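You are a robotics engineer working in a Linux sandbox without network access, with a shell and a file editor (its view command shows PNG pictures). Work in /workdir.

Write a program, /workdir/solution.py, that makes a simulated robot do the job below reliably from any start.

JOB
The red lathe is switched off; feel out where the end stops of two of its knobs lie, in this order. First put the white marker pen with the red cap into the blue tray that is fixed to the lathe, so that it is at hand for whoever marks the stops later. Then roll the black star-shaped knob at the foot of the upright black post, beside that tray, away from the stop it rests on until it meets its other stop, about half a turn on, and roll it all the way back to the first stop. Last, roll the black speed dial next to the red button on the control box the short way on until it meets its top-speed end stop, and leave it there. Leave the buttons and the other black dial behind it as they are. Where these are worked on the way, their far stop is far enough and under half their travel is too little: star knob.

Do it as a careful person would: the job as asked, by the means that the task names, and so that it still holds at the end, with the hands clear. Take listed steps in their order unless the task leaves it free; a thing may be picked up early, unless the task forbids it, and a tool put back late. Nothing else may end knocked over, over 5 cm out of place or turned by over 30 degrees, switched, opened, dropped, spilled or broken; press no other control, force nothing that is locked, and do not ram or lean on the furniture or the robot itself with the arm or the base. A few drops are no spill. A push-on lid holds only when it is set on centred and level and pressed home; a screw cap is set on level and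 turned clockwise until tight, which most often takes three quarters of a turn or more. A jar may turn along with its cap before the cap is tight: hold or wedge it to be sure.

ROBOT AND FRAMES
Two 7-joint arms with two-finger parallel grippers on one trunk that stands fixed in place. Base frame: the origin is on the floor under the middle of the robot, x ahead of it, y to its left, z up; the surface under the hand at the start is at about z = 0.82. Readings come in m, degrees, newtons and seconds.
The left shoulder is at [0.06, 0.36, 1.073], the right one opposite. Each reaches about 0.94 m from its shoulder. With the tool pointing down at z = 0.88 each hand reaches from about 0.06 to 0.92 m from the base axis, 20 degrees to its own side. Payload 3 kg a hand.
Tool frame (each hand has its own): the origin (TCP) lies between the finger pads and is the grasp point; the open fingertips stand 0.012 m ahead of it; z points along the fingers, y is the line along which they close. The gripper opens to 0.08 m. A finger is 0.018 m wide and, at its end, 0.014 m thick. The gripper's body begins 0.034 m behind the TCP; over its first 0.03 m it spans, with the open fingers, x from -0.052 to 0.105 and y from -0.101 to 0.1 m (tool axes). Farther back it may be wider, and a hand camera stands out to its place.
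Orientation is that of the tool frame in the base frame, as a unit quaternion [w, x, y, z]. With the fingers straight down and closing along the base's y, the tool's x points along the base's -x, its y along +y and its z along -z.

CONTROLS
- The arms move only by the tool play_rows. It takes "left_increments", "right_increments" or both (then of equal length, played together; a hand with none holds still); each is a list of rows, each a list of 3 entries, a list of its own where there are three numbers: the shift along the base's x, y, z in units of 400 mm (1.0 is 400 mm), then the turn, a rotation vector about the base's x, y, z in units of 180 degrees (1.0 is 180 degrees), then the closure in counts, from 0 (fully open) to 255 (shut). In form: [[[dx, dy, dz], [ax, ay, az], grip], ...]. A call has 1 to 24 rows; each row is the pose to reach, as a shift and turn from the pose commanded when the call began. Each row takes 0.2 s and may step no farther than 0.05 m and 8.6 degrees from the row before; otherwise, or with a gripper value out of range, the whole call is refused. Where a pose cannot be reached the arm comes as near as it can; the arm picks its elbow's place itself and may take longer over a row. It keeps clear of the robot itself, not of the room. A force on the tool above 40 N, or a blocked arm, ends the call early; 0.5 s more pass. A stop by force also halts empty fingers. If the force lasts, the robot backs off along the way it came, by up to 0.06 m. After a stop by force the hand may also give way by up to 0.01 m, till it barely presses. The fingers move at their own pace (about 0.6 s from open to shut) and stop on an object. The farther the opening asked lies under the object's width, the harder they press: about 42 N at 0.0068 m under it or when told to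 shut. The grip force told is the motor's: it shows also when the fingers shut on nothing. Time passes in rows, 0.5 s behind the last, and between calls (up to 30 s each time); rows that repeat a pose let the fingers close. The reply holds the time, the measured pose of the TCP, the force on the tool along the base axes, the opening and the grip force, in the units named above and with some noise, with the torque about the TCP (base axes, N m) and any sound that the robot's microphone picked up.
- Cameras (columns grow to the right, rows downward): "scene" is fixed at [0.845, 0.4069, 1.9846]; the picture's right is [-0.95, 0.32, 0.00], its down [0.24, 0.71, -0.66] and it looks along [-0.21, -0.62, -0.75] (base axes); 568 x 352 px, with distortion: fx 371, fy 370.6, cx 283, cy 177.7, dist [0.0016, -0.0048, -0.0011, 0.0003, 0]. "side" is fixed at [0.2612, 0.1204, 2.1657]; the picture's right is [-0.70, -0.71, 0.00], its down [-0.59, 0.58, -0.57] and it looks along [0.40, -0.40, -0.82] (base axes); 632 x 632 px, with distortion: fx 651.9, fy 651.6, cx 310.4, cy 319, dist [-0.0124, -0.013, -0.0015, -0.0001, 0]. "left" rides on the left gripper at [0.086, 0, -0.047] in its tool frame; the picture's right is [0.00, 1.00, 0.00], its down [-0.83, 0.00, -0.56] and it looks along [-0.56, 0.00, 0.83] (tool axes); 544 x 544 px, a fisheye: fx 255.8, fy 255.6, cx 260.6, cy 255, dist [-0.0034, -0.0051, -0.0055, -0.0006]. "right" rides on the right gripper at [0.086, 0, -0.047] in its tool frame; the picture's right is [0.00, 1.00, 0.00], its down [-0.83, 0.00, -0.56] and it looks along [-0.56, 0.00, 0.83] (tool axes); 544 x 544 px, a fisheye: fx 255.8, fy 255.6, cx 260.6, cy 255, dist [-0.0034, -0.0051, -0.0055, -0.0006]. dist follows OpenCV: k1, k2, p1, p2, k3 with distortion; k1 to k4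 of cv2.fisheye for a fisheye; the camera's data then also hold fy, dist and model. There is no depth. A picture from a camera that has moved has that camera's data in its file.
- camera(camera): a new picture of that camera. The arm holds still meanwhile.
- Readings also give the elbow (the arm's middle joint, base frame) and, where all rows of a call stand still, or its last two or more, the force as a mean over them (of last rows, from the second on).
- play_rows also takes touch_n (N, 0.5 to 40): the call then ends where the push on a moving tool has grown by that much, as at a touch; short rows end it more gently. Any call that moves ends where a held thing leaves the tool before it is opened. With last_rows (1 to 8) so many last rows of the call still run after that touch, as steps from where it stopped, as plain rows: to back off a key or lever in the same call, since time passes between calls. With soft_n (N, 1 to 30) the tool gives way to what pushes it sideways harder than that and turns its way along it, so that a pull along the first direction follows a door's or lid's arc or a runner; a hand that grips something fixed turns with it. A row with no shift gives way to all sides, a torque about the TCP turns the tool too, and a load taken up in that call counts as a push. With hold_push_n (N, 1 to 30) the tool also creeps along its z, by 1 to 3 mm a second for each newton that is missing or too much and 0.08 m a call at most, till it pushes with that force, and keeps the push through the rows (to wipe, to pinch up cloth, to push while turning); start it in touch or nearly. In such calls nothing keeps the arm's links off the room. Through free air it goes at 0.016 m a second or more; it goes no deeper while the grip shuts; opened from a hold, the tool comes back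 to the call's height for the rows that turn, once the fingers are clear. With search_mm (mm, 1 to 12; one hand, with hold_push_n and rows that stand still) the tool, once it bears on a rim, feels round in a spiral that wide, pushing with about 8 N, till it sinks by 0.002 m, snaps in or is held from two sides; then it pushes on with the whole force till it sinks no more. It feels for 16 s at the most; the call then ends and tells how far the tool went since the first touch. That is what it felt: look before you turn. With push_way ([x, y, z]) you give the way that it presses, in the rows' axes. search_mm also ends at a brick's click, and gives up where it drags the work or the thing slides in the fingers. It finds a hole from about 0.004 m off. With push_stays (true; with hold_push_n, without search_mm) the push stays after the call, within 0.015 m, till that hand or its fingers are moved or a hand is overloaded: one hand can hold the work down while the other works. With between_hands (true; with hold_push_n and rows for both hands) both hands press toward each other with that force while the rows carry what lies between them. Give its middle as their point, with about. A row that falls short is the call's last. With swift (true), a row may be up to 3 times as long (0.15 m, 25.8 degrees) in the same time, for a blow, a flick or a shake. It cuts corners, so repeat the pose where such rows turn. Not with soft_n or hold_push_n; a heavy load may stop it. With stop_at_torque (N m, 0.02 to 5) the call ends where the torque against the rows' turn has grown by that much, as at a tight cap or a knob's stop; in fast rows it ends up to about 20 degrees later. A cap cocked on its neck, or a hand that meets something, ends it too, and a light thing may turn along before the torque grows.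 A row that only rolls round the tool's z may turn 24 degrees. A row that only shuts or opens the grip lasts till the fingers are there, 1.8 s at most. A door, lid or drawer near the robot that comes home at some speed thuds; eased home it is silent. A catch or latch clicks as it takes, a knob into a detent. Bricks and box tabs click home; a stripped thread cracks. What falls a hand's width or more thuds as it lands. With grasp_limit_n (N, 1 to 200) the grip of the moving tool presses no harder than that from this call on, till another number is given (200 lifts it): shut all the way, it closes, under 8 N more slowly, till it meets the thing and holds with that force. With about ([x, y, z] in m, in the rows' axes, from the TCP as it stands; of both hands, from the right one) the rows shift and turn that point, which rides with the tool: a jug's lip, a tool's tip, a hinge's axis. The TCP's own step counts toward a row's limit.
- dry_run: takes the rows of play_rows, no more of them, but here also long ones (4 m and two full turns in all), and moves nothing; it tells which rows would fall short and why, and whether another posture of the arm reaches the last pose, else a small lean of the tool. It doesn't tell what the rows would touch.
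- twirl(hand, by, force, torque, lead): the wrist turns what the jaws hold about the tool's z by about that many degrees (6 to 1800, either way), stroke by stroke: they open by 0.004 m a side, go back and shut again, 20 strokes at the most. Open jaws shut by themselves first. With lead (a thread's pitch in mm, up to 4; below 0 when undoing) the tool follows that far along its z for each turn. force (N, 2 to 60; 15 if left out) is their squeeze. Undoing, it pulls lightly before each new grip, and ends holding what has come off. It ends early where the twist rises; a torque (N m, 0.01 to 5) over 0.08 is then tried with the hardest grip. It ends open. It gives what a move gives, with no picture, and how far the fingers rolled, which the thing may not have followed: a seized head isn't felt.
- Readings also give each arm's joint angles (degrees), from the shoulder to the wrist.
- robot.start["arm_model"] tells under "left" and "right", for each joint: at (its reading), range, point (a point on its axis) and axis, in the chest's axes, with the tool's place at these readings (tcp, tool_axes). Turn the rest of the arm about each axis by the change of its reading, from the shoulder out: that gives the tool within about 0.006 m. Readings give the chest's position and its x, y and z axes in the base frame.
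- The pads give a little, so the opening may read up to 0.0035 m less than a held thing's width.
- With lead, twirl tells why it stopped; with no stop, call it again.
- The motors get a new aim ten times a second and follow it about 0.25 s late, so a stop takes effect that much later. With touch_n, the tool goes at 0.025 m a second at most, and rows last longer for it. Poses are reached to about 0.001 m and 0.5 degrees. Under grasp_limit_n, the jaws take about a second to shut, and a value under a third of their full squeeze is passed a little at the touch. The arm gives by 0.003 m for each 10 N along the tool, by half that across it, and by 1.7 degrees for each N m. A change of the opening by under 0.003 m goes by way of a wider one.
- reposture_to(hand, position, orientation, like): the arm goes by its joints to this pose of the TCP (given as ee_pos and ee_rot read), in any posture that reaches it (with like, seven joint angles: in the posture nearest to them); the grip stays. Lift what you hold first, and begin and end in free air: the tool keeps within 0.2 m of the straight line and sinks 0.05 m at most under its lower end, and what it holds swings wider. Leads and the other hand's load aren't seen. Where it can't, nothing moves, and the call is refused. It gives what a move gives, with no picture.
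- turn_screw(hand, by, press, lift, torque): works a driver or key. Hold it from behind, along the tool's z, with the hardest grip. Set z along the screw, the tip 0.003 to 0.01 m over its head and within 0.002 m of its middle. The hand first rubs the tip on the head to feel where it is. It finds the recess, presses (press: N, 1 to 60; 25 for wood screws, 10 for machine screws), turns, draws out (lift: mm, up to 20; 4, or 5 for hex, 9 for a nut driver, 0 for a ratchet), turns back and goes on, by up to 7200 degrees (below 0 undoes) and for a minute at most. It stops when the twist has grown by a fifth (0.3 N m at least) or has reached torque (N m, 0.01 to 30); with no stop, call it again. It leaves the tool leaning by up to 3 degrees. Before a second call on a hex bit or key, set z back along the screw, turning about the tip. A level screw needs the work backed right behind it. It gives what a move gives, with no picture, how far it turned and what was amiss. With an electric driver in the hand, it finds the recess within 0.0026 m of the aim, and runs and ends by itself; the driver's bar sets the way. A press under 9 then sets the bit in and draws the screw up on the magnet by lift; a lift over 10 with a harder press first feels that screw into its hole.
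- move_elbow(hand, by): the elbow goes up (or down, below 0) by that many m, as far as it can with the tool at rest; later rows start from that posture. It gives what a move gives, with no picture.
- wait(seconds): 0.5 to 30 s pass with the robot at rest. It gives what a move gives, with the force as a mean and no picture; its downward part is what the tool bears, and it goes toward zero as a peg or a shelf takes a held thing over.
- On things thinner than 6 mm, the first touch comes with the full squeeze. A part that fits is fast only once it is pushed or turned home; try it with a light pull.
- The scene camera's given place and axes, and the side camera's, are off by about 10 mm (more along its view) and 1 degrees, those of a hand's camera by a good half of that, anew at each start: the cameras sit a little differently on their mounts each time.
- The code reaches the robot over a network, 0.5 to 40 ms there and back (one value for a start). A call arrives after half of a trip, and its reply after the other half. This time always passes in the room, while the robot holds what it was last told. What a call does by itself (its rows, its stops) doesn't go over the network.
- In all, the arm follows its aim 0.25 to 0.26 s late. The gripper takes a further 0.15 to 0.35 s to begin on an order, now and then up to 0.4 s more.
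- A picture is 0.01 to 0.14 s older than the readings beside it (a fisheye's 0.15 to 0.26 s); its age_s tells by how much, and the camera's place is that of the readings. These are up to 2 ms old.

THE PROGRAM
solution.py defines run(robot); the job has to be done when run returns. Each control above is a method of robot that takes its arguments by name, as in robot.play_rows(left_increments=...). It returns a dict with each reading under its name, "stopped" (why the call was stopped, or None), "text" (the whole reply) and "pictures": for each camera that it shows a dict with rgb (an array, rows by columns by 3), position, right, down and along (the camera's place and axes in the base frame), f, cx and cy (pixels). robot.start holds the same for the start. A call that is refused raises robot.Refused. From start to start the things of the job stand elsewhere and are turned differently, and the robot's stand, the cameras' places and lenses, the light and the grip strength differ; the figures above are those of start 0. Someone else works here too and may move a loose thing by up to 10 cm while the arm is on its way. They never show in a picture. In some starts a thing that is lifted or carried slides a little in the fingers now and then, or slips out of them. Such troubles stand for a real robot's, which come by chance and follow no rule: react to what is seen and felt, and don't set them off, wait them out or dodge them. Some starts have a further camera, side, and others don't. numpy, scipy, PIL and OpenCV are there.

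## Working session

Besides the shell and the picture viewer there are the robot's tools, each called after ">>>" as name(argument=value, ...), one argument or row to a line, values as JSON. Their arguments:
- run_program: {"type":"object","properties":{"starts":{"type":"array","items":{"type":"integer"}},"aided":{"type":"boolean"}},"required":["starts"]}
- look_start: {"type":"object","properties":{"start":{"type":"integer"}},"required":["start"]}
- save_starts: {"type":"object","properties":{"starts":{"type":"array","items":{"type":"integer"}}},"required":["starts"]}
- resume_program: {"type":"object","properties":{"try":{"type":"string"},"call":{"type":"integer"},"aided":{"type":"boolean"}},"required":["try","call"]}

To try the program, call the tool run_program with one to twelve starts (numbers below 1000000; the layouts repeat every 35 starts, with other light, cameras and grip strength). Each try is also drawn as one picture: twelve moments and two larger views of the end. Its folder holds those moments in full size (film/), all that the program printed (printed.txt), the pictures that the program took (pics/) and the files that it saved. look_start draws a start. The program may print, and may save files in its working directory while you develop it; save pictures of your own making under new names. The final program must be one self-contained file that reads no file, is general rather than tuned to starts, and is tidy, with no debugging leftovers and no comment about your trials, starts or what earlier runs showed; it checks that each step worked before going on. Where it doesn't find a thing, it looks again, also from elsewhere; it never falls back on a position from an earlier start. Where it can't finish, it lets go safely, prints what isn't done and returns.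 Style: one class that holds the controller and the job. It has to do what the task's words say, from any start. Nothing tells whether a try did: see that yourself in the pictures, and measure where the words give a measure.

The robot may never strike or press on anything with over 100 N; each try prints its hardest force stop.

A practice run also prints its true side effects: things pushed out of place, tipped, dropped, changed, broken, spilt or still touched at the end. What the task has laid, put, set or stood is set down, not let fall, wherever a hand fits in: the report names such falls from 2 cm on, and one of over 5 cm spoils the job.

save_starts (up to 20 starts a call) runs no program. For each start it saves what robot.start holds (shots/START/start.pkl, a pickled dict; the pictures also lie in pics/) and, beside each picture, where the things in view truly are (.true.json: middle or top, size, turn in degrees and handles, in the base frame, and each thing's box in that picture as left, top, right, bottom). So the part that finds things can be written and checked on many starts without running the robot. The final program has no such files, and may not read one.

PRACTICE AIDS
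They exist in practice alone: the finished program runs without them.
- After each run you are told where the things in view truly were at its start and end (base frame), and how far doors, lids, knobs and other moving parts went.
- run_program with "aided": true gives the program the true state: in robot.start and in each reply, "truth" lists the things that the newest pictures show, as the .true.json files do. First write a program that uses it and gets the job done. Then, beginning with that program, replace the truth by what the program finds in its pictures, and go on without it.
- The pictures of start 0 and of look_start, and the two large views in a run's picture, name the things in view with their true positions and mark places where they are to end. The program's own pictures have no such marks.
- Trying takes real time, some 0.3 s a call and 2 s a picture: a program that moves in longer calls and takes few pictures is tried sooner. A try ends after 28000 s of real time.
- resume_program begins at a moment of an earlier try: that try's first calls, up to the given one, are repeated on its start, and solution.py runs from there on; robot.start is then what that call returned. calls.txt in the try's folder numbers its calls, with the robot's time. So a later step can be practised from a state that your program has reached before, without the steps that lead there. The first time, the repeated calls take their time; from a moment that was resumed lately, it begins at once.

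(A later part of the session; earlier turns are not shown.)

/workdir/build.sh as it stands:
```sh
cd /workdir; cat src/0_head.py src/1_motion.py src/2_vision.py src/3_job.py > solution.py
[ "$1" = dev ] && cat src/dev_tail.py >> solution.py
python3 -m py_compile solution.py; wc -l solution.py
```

```bash
cd /workdir && sh build.sh && md5sum solution.py solution_031.py; sed -n '/find_knob/,/find_dial/p' runs/032_start1039/log.txt | cut -c1-330 | head -70; echo; echo 1039 clean; sed -n 60,140p runs/031_start1039/calls.txt | awk '{printf "%s:%s:%s ",$1,$2,substr($4,1,4)}'; echo; echo 1032; sed -n 60,140p runs/031_start1032/calls.txt | awk '{printf "%s:%s:%s ",$1,$2,substr($4,1,4)}'
```

```text
974 solution.py
a631c2852cffd8cd189fd5f1dd4c43ab  solution.py
a631c2852cffd8cd189fd5f1dd4c43ab  solution_031.py
  # find_knob (array([ 0.8391, -0.2263,  0.9973]), np.float64(23.652103123577195))
  # fit_knob (array([ 0.8449, -0.2269,  0.9973]), np.float64(25.083324935839038), np.float32(0.67096263))
64 play ['line', 'grip_knob'] 111.5 [0.7871, -0.2562, 0.9975] F [0.2, 0.2, 0.4] M [0.03, -0.01, 0.02] 0.0547 0.2 ey -0.3246 [180.0, 235.0]  
65 play ['line', 'grip_knob'] 112.4 [0.8164, -0.2396, 0.9974] F [0.0, 0.9, 0.2] M [0.0, 0.02, -0.01] 0.0547 0.1 ey -0.3155 [180.0, 235.0]  
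66 play ['line', 'grip_knob'] 114.0 [0.8396, -0.2258, 0.9968] F [-0.8, -0.2, -0.4] M [0.0, 0.0, -0.02] 0.0547 0.1 ey -0.3113 [180.0, 235.0]  
67 play ['line', 'grip'] 116.4 [0.8395, -0.2257, 0.9981] F [-0.4, 0.4, 0.5] M [0.08, 0.02, -0.13] 0.0318 31.9 ey -0.3131 [180.0, 235.0]  
68 wait ['rest', 'ease'] 117.4 [0.8395, -0.2257, 0.9981] F [0.4, -0.9, 0.3] M [0.12, 0.03, -0.23] 0.0317 31.7 ey -0.3131 [179.9, 235.0]  
69 play ['line', 'roll_knob'] 118.9 [0.8396, -0.2257, 0.9981] F [0.8, 0.1, 1.5] M [-0.24, 0.07, -0.36] 0.0317 31.2 ey -0.3131 [179.9, 235.0] STOP stopped in row 5 (right hand): the torque grew by the amount asked; the commanded pose is now the measured one 
70 wait ['rest', 'ease'] 119.9 [0.8396, -0.2257, 0.9981] F [-0.4, 0.0, -0.5] M [0.24, 0.13, 0.52] 0.0317 31.7 ey -0.3131 [179.9, 235.0]  
  # roll_knob -0.6193839744172038
71 play ['line', 'roll_knob'] 123.6 [0.8396, -0.2257, 0.9981] F [0.5, 0.5, 0.1] M [0.43, -0.02, -0.46] 0.0317 31.4 ey -0.3075 [166.1, 235.0]  
72 wait ['rest', 'ease'] 124.7 [0.8396, -0.2257, 0.9981] F [0.1, -1.0, -0.1] M [0.44, 0.42, 0.61] 0.0317 31.4 ey -0.3075 [165.7, 235.0]  
  # roll_knob 13.18247150756035
73 play ['line', 'roll_knob'] 127.6 [0.8396, -0.2257, 0.9981] F [0.5, -0.1, 0.5] M [0.35, 0.19, 0.27] 0.0317 31.4 ey -0.3008 [150.6, 235.0]  
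74 wait ['rest', 'ease'] 128.7 [0.8396, -0.2257, 0.9981] F [-0.4, -0.9, 0.6] M [0.21, 0.34, 0.52] 0.0317 31.1 ey -0.3008 [150.3, 235.0]  
  # roll_knob 28.464005023131122
75 play ['line', 'roll_knob'] 131.2 [0.8396, -0.2257, 0.9981] F [1.0, 0.1, -0.1] M [0.16, -0.26, -0.36] 0.0317 31.3 ey -0.2946 [135.3, 235.0]  
76 wait ['rest', 'ease'] 132.2 [0.8396, -0.2257, 0.9981] F [0.3, -0.1, -0.1] M [-0.02, -0.3, -0.37] 0.0317 31.9 ey -0.2946 [135.0, 235.0]  
  # roll_knob 43.77106718145946
77 play ['line', 'roll_knob'] 134.6 [0.8396, -0.2257, 0.9981] F [0.4, -1.3, 1.5] M [-0.21, 0.42, 0.18] 0.0317 31.3 ey -0.2685 [85.1, 235.0]  
78 wait ['rest', 'ease'] 135.6 [0.8396, -0.2257, 0.9981] F [0.0, -0.7, 0.5] M [-0.18, 0.4, 0.16] 0.0317 31.0 ey -0.2685 [85.2, 235.0]  
  # roll_knob 93.50094715167837
79 play ['line', 'roll_knob'] 138.0 [0.8396, -0.2257, 0.9981] F [-0.5, 0.6, 0.4] M [-0.01, -0.03, -0.03] 0.0317 31.4 ey -0.2329 [35.0, 235.0]  
80 wait ['rest', 'ease'] 139.0 [0.8396, -0.2257, 0.9981] F [0.8, 0.0, -0.5] M [0.01, -0.04, 0.09] 0.0317 31.4 ey -0.2329 [35.1, 235.0]  
  # roll_knob 143.78297054318523
81 play ['line', 'roll_knob'] 140.3 [0.8396, -0.2257, 0.9981] F [0.1, -1.1, 0.3] M [0.1, -0.17, -0.16] 0.0317 31.1 ey -0.2157 [11.4, 235.0]  
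82 wait ['rest', 'ease'] 141.4 [0.8396, -0.2257, 0.9981] F [-0.6, -0.2, 0.7] M [0.0, 0.03, -0.01] 0.0317 31.3 ey -0.2157 [11.4, 235.0]  
  # roll_knob 167.42204950863328
83 play ['line', 'roll_knob'] 144.7 [0.8396, -0.2257, 0.9981] F [0.6, -0.6, 0.9] M [0.0, 0.05, 0.18] 0.0317 31.5 ey -0.2101 [0.1, 235.0] STOP stopped in row 14 (right hand): the torque grew by the amount asked; the commanded pose is now the measured one 
84 wait ['rest', 'ease'] 145.8 [0.8396, -0.2257, 0.9981] F [0.0, 0.4, 0.0] M [-0.03, 0.06, -0.06] 0.0317 31.3 ey -0.2101 [0.0, 235.0]  
  # roll_knob 178.9070445498732
85 play ['line', 'roll_knob'] 146.7 [0.8396, -0.2257, 0.9981] F [0.8, 0.2, -0.4] M [0.08, -0.1, -0.1] 0.0317 31.6 ey -0.21 [0.1, 235.0] STOP stopped in row 3 (right hand): the torque grew by the amount asked; the commanded pose is now the measured one 
86 wait ['rest', 'ease'] 147.8 [0.8396, -0.2257, 0.9981] F [-0.1, -0.1, 0.0] M [0.07, -0.06, -0.09] 0.0317 31.3 ey -0.21 [0.0, 235.0]  
  # roll_knob 178.9070445498732
87 play ['line', 'roll_knob'] 148.7 [0.8396, -0.2257, 0.9981] F [1.0, 0.6, -0.6] M [0.03, 0.03, -0.06] 0.0317 31.2 ey -0.21 [0.1, 235.0] STOP stopped in row 3 (right hand): the torque grew by the amount asked; the commanded pose is now the measured one 
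88 wait ['rest', 'ease'] 149.8 [0.8396, -0.2257, 0.9981] F [0.5, -0.2, -0.2] M [0.04, -0.06, 0.02] 0.0317 31.2 ey -0.21 [0.0, 235.0]  
  # roll_knob 178.9070445498732
  # loosen_knob 178.9070445498732
89 play ['line', 'roll_knob'] 152.1 [0.8396, -0.2257, 0.9981] F [-0.6, 0.1, 0.1] M [0.08, -0.16, 0.29] 0.0317 31.1 ey -0.2445 [50.0, 235.0]  
90 wait ['rest', 'ease'] 153.1 [0.8396, -0.2257, 0.9981] F [-0.4, 0.2, 0.4] M [0.07, -0.24, -0.09] 0.0317 31.0 ey -0.2445 [49.9, 235.0]  
  # roll_knob 129.51007992771855
91 play ['line', 'roll_knob'] 155.5 [0.8396, -0.2257, 0.9981] F [1.6, -1.5, 1.0] M [-0.17, 0.34, 0.18] 0.0317 31.3 ey -0.2798 [100.1, 235.0]  
92 wait ['rest', 'ease'] 156.5 [0.8396, -0.2257, 0.9981] F [0.2, 1.1, 1.1] M [-0.09, 0.3, 0.19] 0.0317 31.2 ey -0.2798 [100.0, 235.0]  
  # roll_knob 79.34155488130058
93 play ['line', 'roll_knob'] 158.9 [0.8396, -0.2257, 0.9981] F [-0.6, 1.2, -0.5] M [-0.33, -0.29, -0.15] 0.0317 31.1 ey -0.3047 [149.2, 235.0]  
94 wait ['rest', 'ease'] 159.9 [0.8396, -0.2257, 0.9981] F [0.0, 0.8, 1.0] M [-0.23, 0.18, -0.01] 0.0317 31.6 ey -0.3047 [149.4, 235.0]  
  # roll_knob 29.928848328017224
95 play ['line', 'roll_knob'] 162.4 [0.8396, -0.2257, 0.9981] F [0.0, 1.5, 0.2] M [-0.45, -0.11, 0.27] 0.0317 31.1 ey -0.3096 [163.9, 235.0]  
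96 wait ['rest', 'ease'] 163.5 [0.8396, -0.2257, 0.9981] F [0.6, 0.4, -0.4] M [-0.43, -0.12, -0.1] 0.0317 31.1 ey -0.3096 [164.2, 235.0]  
  # roll_knob 15.096196946855443
97 play ['line', 'roll_knob'] 166.0 [0.8396, -0.2257, 0.9981] F [-0.4, 1.1, 0.3] M [-0.73, -0.35, 0.01] 0.0317 30.8 ey -0.314 [178.2, 235.0]  
98 wait ['rest', 'ease'] 167.1 [0.8396, -0.2257, 0.9981] F [-0.5, -0.5, -0.3] M [-0.56, -0.41, -0.1] 0.0317 31.6 ey -0.314 [178.4, 235.0]  
  # roll_knob 0.8785200291842727
99 play ['line', 'roll_knob'] 168.2 [0.8396, -0.2257, 0.9981] F [-0.5, 1.1, 1.0] M [-0.23, -0.01, -0.2] 0.0317 32.3 ey -0.312 [180.0, 235.0] STOP stopped in row 3 (right hand): the force on the tool passed its limit at 40 N (the readings are from after the stop); the commanded pose is now the measured one 
100 wait ['rest', 'ease'] 169.3 [0.8396, -0.2257, 0.9981] F [-0.3, -0.1, 0.6] M [-0.08, 0.03, -0.03] 0.0317 31.7 ey -0.312 [180.0, 235.0]  
  # roll_knob -1.0787834757767882
  # tighten_knob None
101 play ['line', 'open_to'] 171.0 [0.8396, -0.2257, 0.9981] F [-0.1, -0.2, -1.1] M [-0.01, -0.03, 0.01] 0.0546 0.0 ey -0.312 [180.0, 235.0]  
102 play ['line', 'work_knob'] 172.3 [0.7788, -0.2609, 0.9955] F [0.3, 0.1, -0.8] M [0.02, 0.01, 0.04] 0.0546 0.1 ey -0.3318 [180.0, 235.0]  
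103 play ['line', 'knob_views'] 175.9 [0.7788, -0.2615, 0.9961] F [-0.7, 0.1, 0.4] M [-0.01, -0.01, 0.01] 0.0546 0.1 ey -0.2915 [180.0, 235.0]  
104 wait ['rest', 'look'] 176.9 [0.7787, -0.2615, 0.9964] F [0.0, 0.9, 0.5] M [0.0, 0.0, 0.0] 0.0546 0.1 ey -0.2915 [180.0, 235.0]  
105 camera ['look', 'knob_views'] ([0.792, -0.053, 0.977], -62.0, [0.963, 0.991])
  # fit_knob (array([ 0.8427, -0.2267,  0.9976]), np.float64(24.694569955326454), np.float32(0.6654443))
106 play ['line', 'work_knob'] 178.3 [0.7525, -0.2751, 0.9968] F [0.9, 0.1, -0.8] M [-0.01, 0.02, 0.0] 0.0546 0.1 ey -0.3024 [180.0, 235.0]  
107 repo ['swing', 'travel'] 180.5 [0.7148, -0.2979, 1.1202] F [-0.3, -0.1, 1.3] M [-0.02, 0.01, -0.01] 0.0546 0.0 ey -0.3014 [180.0, 235.0]  
108 repo ['swing', 'travel'] 183.8 [0.7005, -0.3054, 1.248] F [-1.2, -0.9, -0.7] M [0.02, 0.02, -0.02] 0.0546 0.0 ey -0.2508 [180.0, 235.0]  
109 repo ['swing', 'travel'] 186.7 [0.8201, -0.3793, 1.2872] F [0.6, 0.9, 0.2] M [0.0, -0.01, 0.01] 0.0546 0.1 ey -0.2974 [180.0, 235.0]  
110 wait ['rest', 'look'] 187.7 [0.8201, -0.3794, 1.2872] F [-0.8, -0.9, -0.2] M [0.01, 0.01, 0.0] 0.0546 0.2 ey -0.2974 [180.0, 235.0]  
111 camera ['look', 'inspect'] ([0.792, -0.053, 0.977], -62.0, [0.963, 0.991])
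112 repo ['swing', 'travel'] 189.1 [0.8199, -0.4088, 1.2721] F [0.3, 1.2, -0.2] M [0.01, 0.01, 0.01] 0.0546 0.1 ey -0.292 [180.0, 235.0]  

1039 clean
60:102.1:came 61:106.2:play 62:107.2:wait 63:107.3:came 64:113.0:play 65:114.2:play 66:115.8:play 67:118.2:play 68:119.2:wait 69:120.0:play 70:121.2:play 71:122.2:wait 72:123.1:play 73:124.1:wait 74:125.0:play 75:126.0:wait 76:131.3:play 77:132.3:wait 78:134.8:play 79:135.9:play 80:138.1:play 81:139.3:play 82:140.4:wait 83:141.1:play 84:143.8:play 85:144.9:wait 86:145.6:play 87:148.0:play 88:149.0:wait 89:151.3:play 90:152.4:wait 91:153.9:play 92:154.9:wait 93:158.6:play 94:159.6:wait 95:160.5:play 96:161.6:wait 97:162.5:play 98:163.6:wait 99:165.9:play 100:166.9:wait 101:170.0:play 102:171.1:wait 103:172.6:play 104:174.9:play 105:175.9:wait 106:176.7:play 107:179.2:play 108:180.3:wait 109:183.0:play 110:184.0:wait 111:186.2:play 112:187.3:wait 113:188.0:play 114:189.6:play 115:190.5:play 116:192.6:play 117:193.5:play 118:194.5:wait 119:195.5:play 120:196.5:wait 121:198.1:play 122:199.0:play 123:201.1:play 124:202.9:play 125:204.2:play 126:207.6:play 127:208.6:wait 128:208.6:came 129:210.0:play 130:212.2:repo 131:215.4:repo 132:218.3:repo 133:219.3:wait 134:219.4:came 135:220.9:repo 136:221.9:wait 137:222.0:came 138:223.7:repo 139:224.7:wait 140:224.7:came 
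1032
60:99.8:wait 61:99.8:came 62:105.3:repo 63:107.8:repo 64:108.9:wait 65:108.9:came 66:112.1:repo 67:113.8:repo 68:115.1:play 69:116.0:play 70:117.0:wait 71:117.1:came 72:119.5:play 73:120.5:wait 74:120.5:came 75:124.6:play 76:125.6:wait 77:125.6:came 78:130.2:play 79:131.1:play 80:132.7:play 81:134.6:play 82:135.6:wait 83:136.9:play 84:137.9:wait 85:142.0:play 86:143.0:wait 87:143.7:play 88:146.6:play 89:147.6:wait 90:150.1:play 91:151.2:wait 92:151.9:play 93:154.2:play 94:155.2:wait 95:155.9:play 96:158.2:play 97:159.2:wait 98:159.9:play 99:161.3:play 100:162.3:wait 101:163.0:play 102:166.4:play 103:167.4:wait 104:168.3:play 105:169.3:wait 106:170.2:play 107:171.2:wait 108:173.6:play 109:174.6:wait 110:175.3:play 111:177.6:play 112:178.6:wait 113:179.3:play 114:181.6:play 115:182.6:wait 116:183.4:play 117:186.6:play 118:187.6:wait 119:190.2:play 120:191.2:wait 121:191.9:play 122:193.0:play 123:194.0:wait 124:194.7:play 125:196.4:play 126:197.8:play 127:201.3:play 128:202.3:wait 129:202.3:came 130:203.7:play 131:205.8:repo 132:208.7:repo 133:211.7:repo 134:212.7:wait 135:212.7:came 136:214.1:repo 137:215.1:wait 138:215.1:came 139:217.1:repo 140:218.2:wait 
```

>>> run_program(
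  starts=[43191,27197,315039,14006,700007,1934,525535,105012,4318,875016,28299,210244],
)

```text
start 43191: the program ran to its end; ended at 280 s after 170 calls; force stops 0; side effects: none; picture: runs/033_start43191/film.png
truly, at the start (base frame, m): marker pen middle [0.316, -0.119, 0.829], turned -30.0 degrees; blue dust tray top [0.798, 0.0, 0.968], turned -90.0 degrees; star knob middle [0.846, -0.172, 0.998], turned to 180.0 degrees (shut 0.0, open 180.0); speed dial middle [0.923, -0.347, 1.216], turned to 235.0 degrees (shut 0.0, open 270.0)
truly, at the end (base frame, m): marker pen middle [0.791, -0.007, 0.977], turned -59.0 degrees; blue dust tray top [0.798, 0.0, 0.968], turned -90.0 degrees; star knob middle [0.846, -0.172, 0.998], turned to 180.0 degrees (shut 0.0, open 180.0); speed dial middle [0.923, -0.347, 1.216], turned to 269.9 degrees (shut 0.0, open 270.0); green start button middle [0.919, -0.266, 1.213], slid to -0.0 (shut 0.0, open 0.004); red stop button middle [0.919, -0.302, 1.213], slid to -0.0 (shut 0.0, open 0.004); chuck screw middle [0.916, -0.137, 1.132], turned to 853.3 degrees (shut 0.0, open 1440.0); accessory post middle [0.884, -0.15, 1.047], slid to -0.0 (shut 0.0, open 0.035); first chuck jaw middle [0.914, -0.103, 1.101], slid to 0.008 (shut 0.0, open 0.014); fourth chuck jaw middle [0.946, -0.103, 1.141], slid to 0.008 (shut 0.0, open 0.014); four-jaw chuck middle [0.95, -0.185, 1.105], turned to -0.0 degrees (shut 0.0, open 360.0); direction switch middle [0.976, -0.351, 1.215], turned to 0.0 degrees (shut 0.0, open 60.0); second chuck jaw middle [0.954, -0.103, 1.069], slid to 0.008 (shut 0.0, open 0.014); blue resin handle middle [0.95, -0.017, 1.105], turned 90.0 degrees; third chuck jaw middle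 [0.986, -0.103, 1.109], slid to 0.008 (shut 0.0, open 0.014)
truly, parts that move: star knob turns from 0 (shut) to 180 (open) degrees: 180 at the start, 0 to 180 on the way, 180 at the end; speed dial turns from 0 (shut) to 270 (open) degrees: 235 at the start, 235 to 270 on the way, 269.9 at the end; green start button slides from 0 (shut) to 4 (open) mm: -0 at the start, -0 to -0 on the way, -0 at the end; first chuck jaw slides from 0 (shut) to 14 (open) mm: 8 at the start, 8 to 8 on the way, 8 at the end; fourth chuck jaw slides from 0 (shut) to 14 (open) mm: 8 at the start, 8 to 8 on the way, 8 at the end; red stop button slides from 0 (shut) to 4 (open) mm: -0 at the start, -0 to -0 on the way, -0 at the end; accessory post slides from 0 (shut) to 35 (open) mm: -0 at the start, -0 to -0 on the way, -0 at the end; four-jaw chuck turns from 0 (shut) to 360 (open) degrees: -0 at the start, -0 to -0 on the way, -0 at the end
The pen lies in the tray.
The star knob's stops lie 180 degrees apart; it is back on the first.
The speed dial met its top-speed stop after 37 degrees.
The job is done.

start 27197: the program ran to its end; ended at 270 s after 161 calls; force stops 0; side effects: none; picture: runs/033_start27197/film.png
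truly, at the start (base frame, m): marker pen middle [0.323, 0.032, 0.829], turned 70.0 degrees; blue dust tray top [0.798, -0.05, 0.968], turned -90.0 degrees; star knob middle [0.846, -0.222, 0.998], turned to 180.0 degrees (shut 0.0, open 180.0); speed dial middle [0.923, -0.397, 1.216], turned to 235.0 degrees (shut 0.0, open 270.0)
truly, at the end (base frame, m): marker pen middle [0.799, -0.048, 0.98], turned -58.0 degrees; blue dust tray top [0.798, -0.05, 0.968], turned -90.0 degrees; star knob middle [0.846, -0.222, 0.998], turned to 180.0 degrees (shut 0.0, open 180.0); speed dial middle [0.923, -0.397, 1.216], turned to 269.9 degrees (shut 0.0, open 270.0); green start button middle [0.919, -0.316, 1.213], slid to -0.0 (shut 0.0, open 0.004); red stop button middle [0.919, -0.352, 1.213], slid to -0.0 (shut 0.0, open 0.004); chuck screw middle [0.916, -0.187, 1.132], turned to 853.3 degrees (shut 0.0, open 1440.0); accessory post middle [0.884, -0.2, 1.047], slid to -0.0 (shut 0.0, open 0.035); first chuck jaw middle [0.914, -0.154, 1.101], slid to 0.008 (shut 0.0, open 0.014); fourth chuck jaw middle [0.946, -0.154, 1.141], slid to 0.008 (shut 0.0, open 0.014); four-jaw chuck middle [0.95, -0.235, 1.105], turned to -0.0 degrees (shut 0.0, open 360.0); direction switch middle [0.976, -0.401, 1.215], turned to 0.0 degrees (shut 0.0, open 60.0); second chuck jaw middle [0.954, -0.154, 1.069], slid to 0.008 (shut 0.0, open 0.014); blue resin handle middle [0.95, -0.067, 1.105], turned 90.0 degrees; third chuck jaw middle [0.986, -0.154, 1.109], slid to 0.008 (shut 0.0, open 0.014)
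truly, parts that move: star knob turns from 0 (shut) to 180 (open) degrees: 180 at the start, 0 to 180 on the way, 180 at the end; speed dial turns from 0 (shut) to 270 (open) degrees: 235 at the start, 235 to 270 on the way, 269.9 at the end; chuck screw turns from 0 (shut) to 1440 (open) degrees: 853.3 at the start, 853.3 to 853.3 on the way, 853.3 at the end; green start button slides from 0 (shut) to 4 (open) mm: -0 at the start, -0 to -0 on the way, -0 at the end; first chuck jaw slides from 0 (shut) to 14 (open) mm: 8 at the start, 8 to 8 on the way, 8 at the end; red stop button slides from 0 (shut) to 4 (open) mm: -0 at the start, -0 to -0 on the way, -0 at the end; fourth chuck jaw slides from 0 (shut) to 14 (open) mm: 8 at the start, 8 to 8 on the way, 8 at the end; accessory post slides from 0 (shut) to 35 (open) mm: -0 at the start, -0 to -0 on the way, -0 at the end
The pen lies in the tray.
The star knob's stops lie 179 degrees apart; it is back on the first.
The speed dial met its top-speed stop after 37 degrees.
The job is done.

start 315039: the program ran to its end; ended at 335 s after 209 calls; force stops 0; side effects: none; picture: runs/033_start315039/film.png
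truly, at the start (base frame, m): marker pen middle [0.47, -0.246, 0.829], turned 96.0 degrees; blue dust tray top [0.798, -0.05, 0.968], turned -90.0 degrees; star knob middle [0.846, -0.222, 0.998], turned to 180.0 degrees (shut 0.0, open 180.0); speed dial middle [0.923, -0.397, 1.216], turned to 235.0 degrees (shut 0.0, open 270.0)
truly, at the end (base frame, m): marker pen middle [0.799, -0.047, 0.979], turned 122.0 degrees; blue dust tray top [0.798, -0.05, 0.968], turned -90.0 degrees; star knob middle [0.846, -0.222, 0.998], turned to 180.0 degrees (shut 0.0, open 180.0); speed dial middle [0.923, -0.397, 1.216], turned to 269.9 degrees (shut 0.0, open 270.0); green start button middle [0.919, -0.316, 1.213], slid to -0.0 (shut 0.0, open 0.004); red stop button middle [0.919, -0.352, 1.213], slid to -0.0 (shut 0.0, open 0.004); chuck screw middle [0.916, -0.187, 1.132], turned to 853.3 degrees (shut 0.0, open 1440.0); accessory post middle [0.884, -0.2, 1.047], slid to -0.0 (shut 0.0, open 0.035); first chuck jaw middle [0.914, -0.153, 1.101], slid to 0.008 (shut 0.0, open 0.014); fourth chuck jaw middle [0.946, -0.153, 1.141], slid to 0.008 (shut 0.0, open 0.014); four-jaw chuck middle [0.95, -0.235, 1.105], turned to -0.0 degrees (shut 0.0, open 360.0); direction switch middle [0.976, -0.401, 1.215], turned to 0.0 degrees (shut 0.0, open 60.0); second chuck jaw middle [0.954, -0.153, 1.069], slid to 0.008 (shut 0.0, open 0.014); blue resin handle middle [0.95, -0.067, 1.105], turned 90.0 degrees; third chuck jaw middle [0.986, -0.153, 1.109], slid to 0.008 (shut 0.0, open 0.014)
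truly, parts that move: star knob turns from 0 (shut) to 180 (open) degrees: 180 at the start, 0 to 180 on the way, 180 at the end; speed dial turns from 0 (shut) to 270 (open) degrees: 235 at the start, 235 to 270 on the way, 269.9 at the end; chuck screw turns from 0 (shut) to 1440 (open) degrees: 853.3 at the start, 853.3 to 853.3 on the way, 853.3 at the end; green start button slides from 0 (shut) to 4 (open) mm: -0 at the start, -0 to -0 on the way, -0 at the end; first chuck jaw slides from 0 (shut) to 14 (open) mm: 8 at the start, 8 to 8 on the way, 8 at the end; fourth chuck jaw slides from 0 (shut) to 14 (open) mm: 8 at the start, 8 to 8 on the way, 8 at the end; accessory post slides from 0 (shut) to 35 (open) mm: -0 at the start, -0 to -0 on the way, -0 at the end; red stop button slides from 0 (shut) to 4 (open) mm: -0 at the start, -0 to -0 on the way, -0 at the end
The pen lies in the tray.
The star knob's stops lie 180 degrees apart; it is back on the first.
The speed dial met its top-speed stop after 38 degrees.
The job is done.

start 14006: the program ran to its end; ended at 273 s after 169 calls; force stops 0; side effects: none; picture: runs/033_start14006/film.png
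truly, at the start (base frame, m): marker pen middle [0.411, -0.268, 0.829], turned -29.0 degrees; blue dust tray top [0.798, -0.05, 0.968], turned -90.0 degrees; star knob middle [0.846, -0.222, 0.998], turned to 180.0 degrees (shut 0.0, open 180.0); speed dial middle [0.923, -0.397, 1.216], turned to 235.0 degrees (shut 0.0, open 270.0)
truly, at the end (base frame, m): marker pen middle [0.801, -0.05, 0.98], turned -58.0 degrees; blue dust tray top [0.798, -0.05, 0.968], turned -90.0 degrees; star knob middle [0.846, -0.222, 0.998], turned to 180.0 degrees (shut 0.0, open 180.0); speed dial middle [0.923, -0.397, 1.216], turned to 269.9 degrees (shut 0.0, open 270.0); green start button middle [0.919, -0.316, 1.213], slid to -0.0 (shut 0.0, open 0.004); red stop button middle [0.919, -0.352, 1.213], slid to -0.0 (shut 0.0, open 0.004); chuck screw middle [0.916, -0.187, 1.132], turned to 853.3 degrees (shut 0.0, open 1440.0); accessory post middle [0.884, -0.2, 1.047], slid to -0.0 (shut 0.0, open 0.035); first chuck jaw middle [0.914, -0.153, 1.101], slid to 0.008 (shut 0.0, open 0.014); fourth chuck jaw middle [0.946, -0.153, 1.141], slid to 0.008 (shut 0.0, open 0.014); four-jaw chuck middle [0.95, -0.235, 1.105], turned to -0.0 degrees (shut 0.0, open 360.0); direction switch middle [0.976, -0.401, 1.215], turned to 0.0 degrees (shut 0.0, open 60.0); second chuck jaw middle [0.954, -0.153, 1.069], slid to 0.008 (shut 0.0, open 0.014); blue resin handle middle [0.95, -0.067, 1.105], turned 90.0 degrees; third chuck jaw middle [0.986, -0.153, 1.109], slid to 0.008 (shut 0.0, open 0.014)
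truly, parts that move: star knob turns from 0 (shut) to 180 (open) degrees: 180 at the start, 0 to 180 on the way, 180 at the end; speed dial turns from 0 (shut) to 270 (open) degrees: 235 at the start, 234.9 to 270 on the way, 269.9 at the end; chuck screw turns from 0 (shut) to 1440 (open) degrees: 853.3 at the start, 853.3 to 853.3 on the way, 853.3 at the end; green start button slides from 0 (shut) to 4 (open) mm: -0 at the start, -0 to -0 on the way, -0 at the end; first chuck jaw slides from 0 (shut) to 14 (open) mm: 8 at the start, 8 to 8 on the way, 8 at the end; fourth chuck jaw slides from 0 (shut) to 14 (open) mm: 8 at the start, 8 to 8 on the way, 8 at the end; red stop button slides from 0 (shut) to 4 (open) mm: -0 at the start, -0 to -0 on the way, -0 at the end; accessory post slides from 0 (shut) to 35 (open) mm: -0 at the start, -0 to -0 on the way, -0 at the end
The pen lies in the tray.
The star knob's stops lie 180 degrees apart; it is back on the first.
The speed dial met its top-speed stop after 37 degrees.
The job is done.

start 700007: the program ran to its end; ended at 298 s after 183 calls; force stops 1, the hardest at 40 N; side effects: none; picture: runs/033_start700007/film.png
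truly, at the start (base frame, m): marker pen middle [0.377, 0.009, 0.829], turned -87.0 degrees; blue dust tray top [0.798, -0.05, 0.968], turned -90.0 degrees; star knob middle [0.846, -0.222, 0.998], turned to 180.0 degrees (shut 0.0, open 180.0); speed dial middle [0.923, -0.397, 1.216], turned to 235.0 degrees (shut 0.0, open 270.0)
truly, at the end (base frame, m): marker pen middle [0.799, -0.047, 0.979], turned 122.0 degrees; blue dust tray top [0.798, -0.05, 0.968], turned -90.0 degrees; star knob middle [0.846, -0.222, 0.998], turned to 180.0 degrees (shut 0.0, open 180.0); speed dial middle [0.923, -0.397, 1.216], turned to 270.0 degrees (shut 0.0, open 270.0); green start button middle [0.919, -0.316, 1.213], slid to -0.0 (shut 0.0, open 0.004); red stop button middle [0.919, -0.352, 1.213], slid to -0.0 (shut 0.0, open 0.004); chuck screw middle [0.916, -0.187, 1.132], turned to 853.3 degrees (shut 0.0, open 1440.0); accessory post middle [0.884, -0.2, 1.047], slid to -0.0 (shut 0.0, open 0.035); first chuck jaw middle [0.914, -0.153, 1.101], slid to 0.008 (shut 0.0, open 0.014); fourth chuck jaw middle [0.946, -0.153, 1.141], slid to 0.008 (shut 0.0, open 0.014); four-jaw chuck middle [0.95, -0.235, 1.105], turned to -0.0 degrees (shut 0.0, open 360.0); direction switch middle [0.976, -0.401, 1.215], turned to 0.0 degrees (shut 0.0, open 60.0); second chuck jaw middle [0.954, -0.153, 1.069], slid to 0.008 (shut 0.0, open 0.014); blue resin handle middle [0.95, -0.067, 1.105], turned 90.0 degrees; third chuck jaw middle [0.986, -0.153, 1.109], slid to 0.008 (shut 0.0, open 0.014)
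truly, parts that move: star knob turns from 0 (shut) to 180 (open) degrees: 180 at the start, 0 to 180 on the way, 180 at the end; speed dial turns from 0 (shut) to 270 (open) degrees: 235 at the start, 235 to 270 on the way, 270 at the end; chuck screw turns from 0 (shut) to 1440 (open) degrees: 853.3 at the start, 853.3 to 853.3 on the way, 853.3 at the end; green start button slides from 0 (shut) to 4 (open) mm: -0 at the start, -0 to -0 on the way, -0 at the end; first chuck jaw slides from 0 (shut) to 14 (open) mm: 8 at the start, 8 to 8 on the way, 8 at the end; fourth chuck jaw slides from 0 (shut) to 14 (open) mm: 8 at the start, 8 to 8 on the way, 8 at the end; red stop button slides from 0 (shut) to 4 (open) mm: -0 at the start, -0 to -0 on the way, -0 at the end; accessory post slides from 0 (shut) to 35 (open) mm: -0 at the start, -0 to -0 on the way, -0 at the end
The pen lies in the tray.
The star knob's stops lie 181 degrees apart; it is back on the first.
The speed dial met its top-speed stop after 39 degrees.
The job is done.

start 1934: the program ran to its end; ended at 290 s after 172 calls; force stops 0; side effects: none; picture: runs/033_start1934/film.png
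truly, at the start (base frame, m): marker pen middle [0.338, -0.335, 0.829], turned -135.0 degrees; blue dust tray top [0.798, -0.05, 0.968], turned -90.0 degrees; star knob middle [0.846, -0.222, 0.998], turned to 180.0 degrees (shut 0.0, open 180.0); speed dial middle [0.923, -0.397, 1.216], turned to 235.0 degrees (shut 0.0, open 270.0)
truly, at the end (base frame, m): marker pen middle [0.808, -0.042, 0.979], turned 122.0 degrees; blue dust tray top [0.798, -0.05, 0.968], turned -90.0 degrees; star knob middle [0.846, -0.222, 0.998], turned to 180.0 degrees (shut 0.0, open 180.0); speed dial middle [0.923, -0.397, 1.216], turned to 269.9 degrees (shut 0.0, open 270.0); green start button middle [0.919, -0.316, 1.213], slid to -0.0 (shut 0.0, open 0.004); red stop button middle [0.919, -0.352, 1.213], slid to -0.0 (shut 0.0, open 0.004); chuck screw middle [0.916, -0.187, 1.132], turned to 853.3 degrees (shut 0.0, open 1440.0); accessory post middle [0.884, -0.2, 1.047], slid to -0.0 (shut 0.0, open 0.035); first chuck jaw middle [0.914, -0.154, 1.101], slid to 0.008 (shut 0.0, open 0.014); fourth chuck jaw middle [0.946, -0.154, 1.141], slid to 0.008 (shut 0.0, open 0.014); four-jaw chuck middle [0.95, -0.235, 1.105], turned to -0.0 degrees (shut 0.0, open 360.0); direction switch middle [0.976, -0.401, 1.215], turned to 0.0 degrees (shut 0.0, open 60.0); second chuck jaw middle [0.954, -0.154, 1.069], slid to 0.008 (shut 0.0, open 0.014); blue resin handle middle [0.95, -0.067, 1.105], turned 90.0 degrees; third chuck jaw middle [0.986, -0.154, 1.109], slid to 0.008 (shut 0.0, open 0.014)
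truly, parts that move: star knob turns from 0 (shut) to 180 (open) degrees: 180 at the start, 0 to 180 on the way, 180 at the end; speed dial turns from 0 (shut) to 270 (open) degrees: 235 at the start, 235 to 270 on the way, 269.9 at the end; chuck screw turns from 0 (shut) to 1440 (open) degrees: 853.3 at the start, 853.3 to 853.3 on the way, 853.3 at the end; green start button slides from 0 (shut) to 4 (open) mm: -0 at the start, -0 to -0 on the way, -0 at the end; first chuck jaw slides from 0 (shut) to 14 (open) mm: 8 at the start, 8 to 8 on the way, 8 at the end; fourth chuck jaw slides from 0 (shut) to 14 (open) mm: 8 at the start, 8 to 8 on the way, 8 at the end; accessory post slides from 0 (shut) to 35 (open) mm: -0 at the start, -0 to -0 on the way, -0 at the end; red stop button slides from 0 (shut) to 4 (open) mm: -0 at the start, -0 to -0 on the way, -0 at the end
The pen lies in the tray.
The star knob's stops lie 179 degrees apart; it is back on the first.
The speed dial met its top-speed stop after 36 degrees.
The job is done.

start 525535: the program ran to its end; ended at 271 s after 166 calls; force stops 0; side effects: none; picture: runs/033_start525535/film.png
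truly, at the start (base frame, m): marker pen middle [0.323, -0.301, 0.829], turned -49.0 degrees; blue dust tray top [0.798, -0.05, 0.968], turned -90.0 degrees; star knob middle [0.846, -0.222, 0.998], turned to 180.0 degrees (shut 0.0, open 180.0); speed dial middle [0.923, -0.397, 1.216], turned to 235.0 degrees (shut 0.0, open 270.0)
truly, at the end (base frame, m): marker pen middle [0.798, -0.05, 0.979], turned -58.0 degrees; blue dust tray top [0.798, -0.05, 0.968], turned -90.0 degrees; star knob middle [0.846, -0.222, 0.998], turned to 180.0 degrees (shut 0.0, open 180.0); speed dial middle [0.923, -0.397, 1.216], turned to 269.9 degrees (shut 0.0, open 270.0); green start button middle [0.919, -0.316, 1.213], slid to -0.0 (shut 0.0, open 0.004); red stop button middle [0.919, -0.352, 1.213], slid to -0.0 (shut 0.0, open 0.004); chuck screw middle [0.916, -0.187, 1.132], turned to 853.3 degrees (shut 0.0, open 1440.0); accessory post middle [0.884, -0.2, 1.047], slid to -0.0 (shut 0.0, open 0.035); first chuck jaw middle [0.914, -0.153, 1.101], slid to 0.008 (shut 0.0, open 0.014); fourth chuck jaw middle [0.946, -0.153, 1.141], slid to 0.008 (shut 0.0, open 0.014); four-jaw chuck middle [0.95, -0.235, 1.105], turned to -0.0 degrees (shut 0.0, open 360.0); direction switch middle [0.976, -0.401, 1.215], turned to 0.0 degrees (shut 0.0, open 60.0); second chuck jaw middle [0.954, -0.153, 1.069], slid to 0.008 (shut 0.0, open 0.014); blue resin handle middle [0.95, -0.067, 1.105], turned 90.0 degrees; third chuck jaw middle [0.986, -0.153, 1.109], slid to 0.008 (shut 0.0, open 0.014)
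truly, parts that move: star knob turns from 0 (shut) to 180 (open) degrees: 180 at the start, 0 to 180 on the way, 180 at the end; speed dial turns from 0 (shut) to 270 (open) degrees: 235 at the start, 235 to 270 on the way, 269.9 at the end; chuck screw turns from 0 (shut) to 1440 (open) degrees: 853.3 at the start, 853.3 to 853.3 on the way, 853.3 at the end; green start button slides from 0 (shut) to 4 (open) mm: -0 at the start, -0 to -0 on the way, -0 at the end; first chuck jaw slides from 0 (shut) to 14 (open) mm: 8 at the start, 8 to 8 on the way, 8 at the end; red stop button slides from 0 (shut) to 4 (open) mm: -0 at the start, -0 to -0 on the way, -0 at the end; fourth chuck jaw slides from 0 (shut) to 14 (open) mm: 8 at the start, 8 to 8 on the way, 8 at the end; accessory post slides from 0 (shut) to 35 (open) mm: -0 at the start, -0 to -0 on the way, -0 at the end
The pen lies in the tray.
The star knob's stops lie 178 degrees apart; it is back on the first.
The speed dial met its top-speed stop after 37 degrees.
The job is done.

start 105012: the program ran to its end; ended at 275 s after 163 calls; force stops 0; side effects: none; picture: runs/033_start105012/film.png
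truly, at the start (base frame, m): marker pen middle [0.369, -0.318, 0.829], turned 132.0 degrees; blue dust tray top [0.798, -0.15, 0.968], turned -90.0 degrees; star knob middle [0.846, -0.322, 0.998], turned to 180.0 degrees (shut 0.0, open 180.0); speed dial middle [0.923, -0.497, 1.216], turned to 235.0 degrees (shut 0.0, open 270.0)
truly, at the end (base frame, m): marker pen middle [0.807, -0.143, 0.977], turned 123.0 degrees; blue dust tray top [0.798, -0.15, 0.968], turned -90.0 degrees; star knob middle [0.846, -0.322, 0.998], turned to 180.0 degrees (shut 0.0, open 180.0); speed dial middle [0.923, -0.497, 1.216], turned to 270.0 degrees (shut 0.0, open 270.0); green start button middle [0.919, -0.416, 1.213], slid to -0.0 (shut 0.0, open 0.004); red stop button middle [0.919, -0.452, 1.213], slid to -0.0 (shut 0.0, open 0.004); chuck screw middle [0.916, -0.287, 1.132], turned to 853.3 degrees (shut 0.0, open 1440.0); accessory post middle [0.884, -0.3, 1.047], slid to -0.0 (shut 0.0, open 0.035); first chuck jaw middle [0.914, -0.253, 1.101], slid to 0.008 (shut 0.0, open 0.014); fourth chuck jaw middle [0.946, -0.253, 1.141], slid to 0.008 (shut 0.0, open 0.014); four-jaw chuck middle [0.95, -0.335, 1.105], turned to -0.0 degrees (shut 0.0, open 360.0); direction switch middle [0.976, -0.501, 1.215], turned to 0.0 degrees (shut 0.0, open 60.0); second chuck jaw middle [0.954, -0.253, 1.069], slid to 0.008 (shut 0.0, open 0.014); blue resin handle middle [0.95, -0.167, 1.105], turned 90.0 degrees; third chuck jaw middle [0.986, -0.253, 1.109], slid to 0.008 (shut 0.0, open 0.014)
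truly, parts that move: star knob turns from 0 (shut) to 180 (open) degrees: 180 at the start, 0 to 180 on the way, 180 at the end; speed dial turns from 0 (shut) to 270 (open) degrees: 235 at the start, 235 to 270 on the way, 270 at the end; chuck screw turns from 0 (shut) to 1440 (open) degrees: 853.3 at the start, 853.3 to 853.3 on the way, 853.3 at the end; green start button slides from 0 (shut) to 4 (open) mm: -0 at the start, -0 to -0 on the way, -0 at the end; first chuck jaw slides from 0 (shut) to 14 (open) mm: 8 at the start, 8 to 8 on the way, 8 at the end; fourth chuck jaw slides from 0 (shut) to 14 (open) mm: 8 at the start, 8 to 8 on the way, 8 at the end; red stop button slides from 0 (shut) to 4 (open) mm: -0 at the start, -0 to -0 on the way, -0 at the end; accessory post slides from 0 (shut) to 35 (open) mm: -0 at the start, -0 to -0 on the way, -0 at the end
The pen lies in the tray.
The star knob's stops lie 181 degrees apart; it is back on the first.
The speed dial met its top-speed stop after 36 degrees.
The job is done.

start 4318: the program ran to its end; ended at 276 s after 167 calls; force stops 0; side effects: none; picture: runs/033_start4318/film.png
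truly, at the start (base frame, m): marker pen middle [0.339, -0.209, 0.829], turned 117.0 degrees; blue dust tray top [0.798, -0.15, 0.968], turned -90.0 degrees; star knob middle [0.846, -0.322, 0.998], turned to 180.0 degrees (shut 0.0, open 180.0); speed dial middle [0.923, -0.497, 1.216], turned to 235.0 degrees (shut 0.0, open 270.0)
truly, at the end (base frame, m): marker pen middle [0.805, -0.143, 0.977], turned 125.0 degrees; blue dust tray top [0.798, -0.15, 0.968], turned -90.0 degrees; star knob middle [0.846, -0.322, 0.998], turned to 180.0 degrees (shut 0.0, open 180.0); speed dial middle [0.923, -0.497, 1.216], turned to 270.0 degrees (shut 0.0, open 270.0); green start button middle [0.919, -0.416, 1.213], slid to -0.0 (shut 0.0, open 0.004); red stop button middle [0.919, -0.452, 1.213], slid to -0.0 (shut 0.0, open 0.004); chuck screw middle [0.916, -0.287, 1.132], turned to 853.3 degrees (shut 0.0, open 1440.0); accessory post middle [0.884, -0.3, 1.047], slid to -0.0 (shut 0.0, open 0.035); first chuck jaw middle [0.914, -0.253, 1.101], slid to 0.008 (shut 0.0, open 0.014); fourth chuck jaw middle [0.946, -0.253, 1.141], slid to 0.008 (shut 0.0, open 0.014); four-jaw chuck middle [0.95, -0.335, 1.105], turned to -0.0 degrees (shut 0.0, open 360.0); direction switch middle [0.976, -0.501, 1.215], turned to 0.0 degrees (shut 0.0, open 60.0); second chuck jaw middle [0.954, -0.253, 1.069], slid to 0.008 (shut 0.0, open 0.014); blue resin handle middle [0.95, -0.167, 1.105], turned 90.0 degrees; third chuck jaw middle [0.986, -0.253, 1.109], slid to 0.008 (shut 0.0, open 0.014)
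truly, parts that move: star knob turns from 0 (shut) to 180 (open) degrees: 180 at the start, 0 to 180 on the way, 180 at the end; speed dial turns from 0 (shut) to 270 (open) degrees: 235 at the start, 235 to 270 on the way, 270 at the end; green start button slides from 0 (shut) to 4 (open) mm: -0 at the start, -0 to -0 on the way, -0 at the end; red stop button slides from 0 (shut) to 4 (open) mm: -0 at the start, -0 to -0 on the way, -0 at the end; chuck screw turns from 0 (shut) to 1440 (open) degrees: 853.3 at the start, 853.3 to 853.3 on the way, 853.3 at the end; first chuck jaw slides from 0 (shut) to 14 (open) mm: 8 at the start, 8 to 8 on the way, 8 at the end; fourth chuck jaw slides from 0 (shut) to 14 (open) mm: 8 at the start, 8 to 8 on the way, 8 at the end; accessory post slides from 0 (shut) to 35 (open) mm: -0 at the start, -0 to -0 on the way, -0 at the end
The pen lies in the tray.
The star knob's stops lie 180 degrees apart; it is back on the first.
The speed dial met its top-speed stop after 38 degrees.
The job is done.

start 875016: the program ran to its end; ended at 278 s after 169 calls; force stops 0; side effects: none; picture: runs/033_start875016/film.png
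truly, at the start (base frame, m): marker pen middle [0.434, -0.048, 0.829], turned -80.0 degrees; blue dust tray top [0.798, -0.1, 0.968], turned -90.0 degrees; star knob middle [0.846, -0.272, 0.998], turned to 180.0 degrees (shut 0.0, open 180.0); speed dial middle [0.923, -0.447, 1.216], turned to 235.0 degrees (shut 0.0, open 270.0)
truly, at the end (base frame, m): marker pen middle [0.798, -0.097, 0.979], turned 122.0 degrees; blue dust tray top [0.798, -0.1, 0.968], turned -90.0 degrees; star knob middle [0.846, -0.272, 0.998], turned to 180.0 degrees (shut 0.0, open 180.0); speed dial middle [0.923, -0.447, 1.216], turned to 269.9 degrees (shut 0.0, open 270.0); green start button middle [0.919, -0.366, 1.213], slid to -0.0 (shut 0.0, open 0.004); red stop button middle [0.919, -0.402, 1.213], slid to -0.0 (shut 0.0, open 0.004); chuck screw middle [0.916, -0.237, 1.132], turned to 853.3 degrees (shut 0.0, open 1440.0); accessory post middle [0.884, -0.25, 1.047], slid to -0.0 (shut 0.0, open 0.035); first chuck jaw middle [0.914, -0.204, 1.101], slid to 0.008 (shut 0.0, open 0.014); fourth chuck jaw middle [0.946, -0.204, 1.141], slid to 0.008 (shut 0.0, open 0.014); four-jaw chuck middle [0.95, -0.285, 1.105], turned to -0.0 degrees (shut 0.0, open 360.0); direction switch middle [0.976, -0.451, 1.215], turned to 0.0 degrees (shut 0.0, open 60.0); second chuck jaw middle [0.954, -0.204, 1.069], slid to 0.008 (shut 0.0, open 0.014); blue resin handle middle [0.95, -0.117, 1.105], turned 90.0 degrees; third chuck jaw middle [0.986, -0.204, 1.109], slid to 0.008 (shut 0.0, open 0.014)
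truly, parts that move: star knob turns from 0 (shut) to 180 (open) degrees: 180 at the start, 0 to 180 on the way, 180 at the end; speed dial turns from 0 (shut) to 270 (open) degrees: 235 at the start, 235 to 270 on the way, 269.9 at the end; chuck screw turns from 0 (shut) to 1440 (open) degrees: 853.3 at the start, 853.3 to 853.3 on the way, 853.3 at the end; green start button slides from 0 (shut) to 4 (open) mm: -0 at the start, -0 to -0 on the way, -0 at the end; first chuck jaw slides from 0 (shut) to 14 (open) mm: 8 at the start, 8 to 8 on the way, 8 at the end; fourth chuck jaw slides from 0 (shut) to 14 (open) mm: 8 at the start, 8 to 8 on the way, 8 at the end; red stop button slides from 0 (shut) to 4 (open) mm: -0 at the start, -0 to -0 on the way, -0 at the end; accessory post slides from 0 (shut) to 35 (open) mm: -0 at the start, -0 to -0 on the way, -0 at the end
The pen lies in the tray.
The star knob's stops lie 179 degrees apart; it is back on the first.
The speed dial met its top-speed stop after 37 degrees.
The job is done.

start 28299: the program ran to its end; ended at 274 s after 164 calls; force stops 0; side effects: none; picture: runs/033_start28299/film.png
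truly, at the start (base frame, m): marker pen middle [0.329, -0.207, 0.829], turned 157.0 degrees; blue dust tray top [0.798, -0.05, 0.968], turned -90.0 degrees; star knob middle [0.846, -0.222, 0.998], turned to 180.0 degrees (shut 0.0, open 180.0); speed dial middle [0.923, -0.397, 1.216], turned to 235.0 degrees (shut 0.0, open 270.0)
truly, at the end (base frame, m): marker pen middle [0.788, -0.055, 0.979], turned 120.0 degrees; blue dust tray top [0.798, -0.05, 0.968], turned -90.0 degrees; star knob middle [0.846, -0.222, 0.998], turned to 179.3 degrees (shut 0.0, open 180.0); speed dial middle [0.923, -0.397, 1.216], turned to 269.9 degrees (shut 0.0, open 270.0); green start button middle [0.919, -0.316, 1.213], slid to -0.0 (shut 0.0, open 0.004); red stop button middle [0.919, -0.352, 1.213], slid to -0.0 (shut 0.0, open 0.004); chuck screw middle [0.916, -0.187, 1.132], turned to 853.3 degrees (shut 0.0, open 1440.0); accessory post middle [0.884, -0.2, 1.047], slid to -0.0 (shut 0.0, open 0.035); first chuck jaw middle [0.914, -0.153, 1.101], slid to 0.008 (shut 0.0, open 0.014); fourth chuck jaw middle [0.946, -0.153, 1.141], slid to 0.008 (shut 0.0, open 0.014); four-jaw chuck middle [0.95, -0.235, 1.105], turned to -0.0 degrees (shut 0.0, open 360.0); direction switch middle [0.976, -0.401, 1.215], turned to 0.0 degrees (shut 0.0, open 60.0); second chuck jaw middle [0.954, -0.153, 1.069], slid to 0.008 (shut 0.0, open 0.014); blue resin handle middle [0.95, -0.067, 1.105], turned 90.0 degrees; third chuck jaw middle [0.986, -0.153, 1.109], slid to 0.008 (shut 0.0, open 0.014)
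truly, parts that move: star knob turns from 0 (shut) to 180 (open) degrees: 180 at the start, 0 to 180 on the way, 179.3 at the end; speed dial turns from 0 (shut) to 270 (open) degrees: 235 at the start, 235 to 270 on the way, 269.9 at the end; green start button slides from 0 (shut) to 4 (open) mm: -0 at the start, -0 to -0 on the way, -0 at the end; first chuck jaw slides from 0 (shut) to 14 (open) mm: 8 at the start, 8 to 8 on the way, 8 at the end; fourth chuck jaw slides from 0 (shut) to 14 (open) mm: 8 at the start, 8 to 8 on the way, 8 at the end; accessory post slides from 0 (shut) to 35 (open) mm: -0 at the start, -0 to -0 on the way, -0 at the end; red stop button slides from 0 (shut) to 4 (open) mm: -0 at the start, -0 to -0 on the way, -0 at the end; four-jaw chuck turns from 0 (shut) to 360 (open) degrees: -0 at the start, -0 to -0 on the way, -0 at the end
The pen lies in the tray.
The star knob's stops lie 179 degrees apart; it is back on the first.
The speed dial met its top-speed stop after 38 degrees.
The job is done.

start 210244: the program ran to its end; ended at 276 s after 171 calls; force stops 0; side effects: none; picture: runs/033_start210244/film.png
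truly, at the start (base frame, m): marker pen middle [0.454, -0.068, 0.829], turned -67.0 degrees; blue dust tray top [0.798, -0.05, 0.968], turned -90.0 degrees; star knob middle [0.846, -0.222, 0.998], turned to 180.0 degrees (shut 0.0, open 180.0); speed dial middle [0.923, -0.397, 1.216], turned to 235.0 degrees (shut 0.0, open 270.0)
truly, at the end (base frame, m): marker pen middle [0.795, -0.051, 0.979], turned -58.0 degrees; blue dust tray top [0.798, -0.05, 0.968], turned -90.0 degrees; star knob middle [0.846, -0.222, 0.998], turned to 180.0 degrees (shut 0.0, open 180.0); speed dial middle [0.923, -0.397, 1.216], turned to 270.0 degrees (shut 0.0, open 270.0); green start button middle [0.919, -0.316, 1.213], slid to -0.0 (shut 0.0, open 0.004); red stop button middle [0.919, -0.352, 1.213], slid to -0.0 (shut 0.0, open 0.004); chuck screw middle [0.916, -0.187, 1.132], turned to 853.3 degrees (shut 0.0, open 1440.0); accessory post middle [0.884, -0.2, 1.047], slid to -0.0 (shut 0.0, open 0.035); first chuck jaw middle [0.914, -0.153, 1.101], slid to 0.008 (shut 0.0, open 0.014); fourth chuck jaw middle [0.946, -0.153, 1.141], slid to 0.008 (shut 0.0, open 0.014); four-jaw chuck middle [0.95, -0.235, 1.105], turned to -0.0 degrees (shut 0.0, open 360.0); direction switch middle [0.976, -0.401, 1.215], turned to 0.0 degrees (shut 0.0, open 60.0); second chuck jaw middle [0.954, -0.153, 1.069], slid to 0.008 (shut 0.0, open 0.014); blue resin handle middle [0.95, -0.067, 1.105], turned 90.0 degrees; third chuck jaw middle [0.986, -0.153, 1.109], slid to 0.008 (shut 0.0, open 0.014)
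truly, parts that move: star knob turns from 0 (shut) to 180 (open) degrees: 180 at the start, -0 to 180 on the way, 180 at the end; speed dial turns from 0 (shut) to 270 (open) degrees: 235 at the start, 235 to 270 on the way, 270 at the end; chuck screw turns from 0 (shut) to 1440 (open) degrees: 853.3 at the start, 853.3 to 853.3 on the way, 853.3 at the end; green start button slides from 0 (shut) to 4 (open) mm: -0 at the start, -0 to -0 on the way, -0 at the end; first chuck jaw slides from 0 (shut) to 14 (open) mm: 8 at the start, 8 to 8 on the way, 8 at the end; fourth chuck jaw slides from 0 (shut) to 14 (open) mm: 8 at the start, 8 to 8 on the way, 8 at the end; red stop button slides from 0 (shut) to 4 (open) mm: -0 at the start, -0 to -0 on the way, -0 at the end; accessory post slides from 0 (shut) to 35 (open) mm: -0 at the start, -0 to -0 on the way, -0 at the end
The pen lies in the tray.
The star knob's stops lie 180 degrees apart; it is back on the first.
The speed dial met its top-speed stop after 37 degrees.
The job is done.
```

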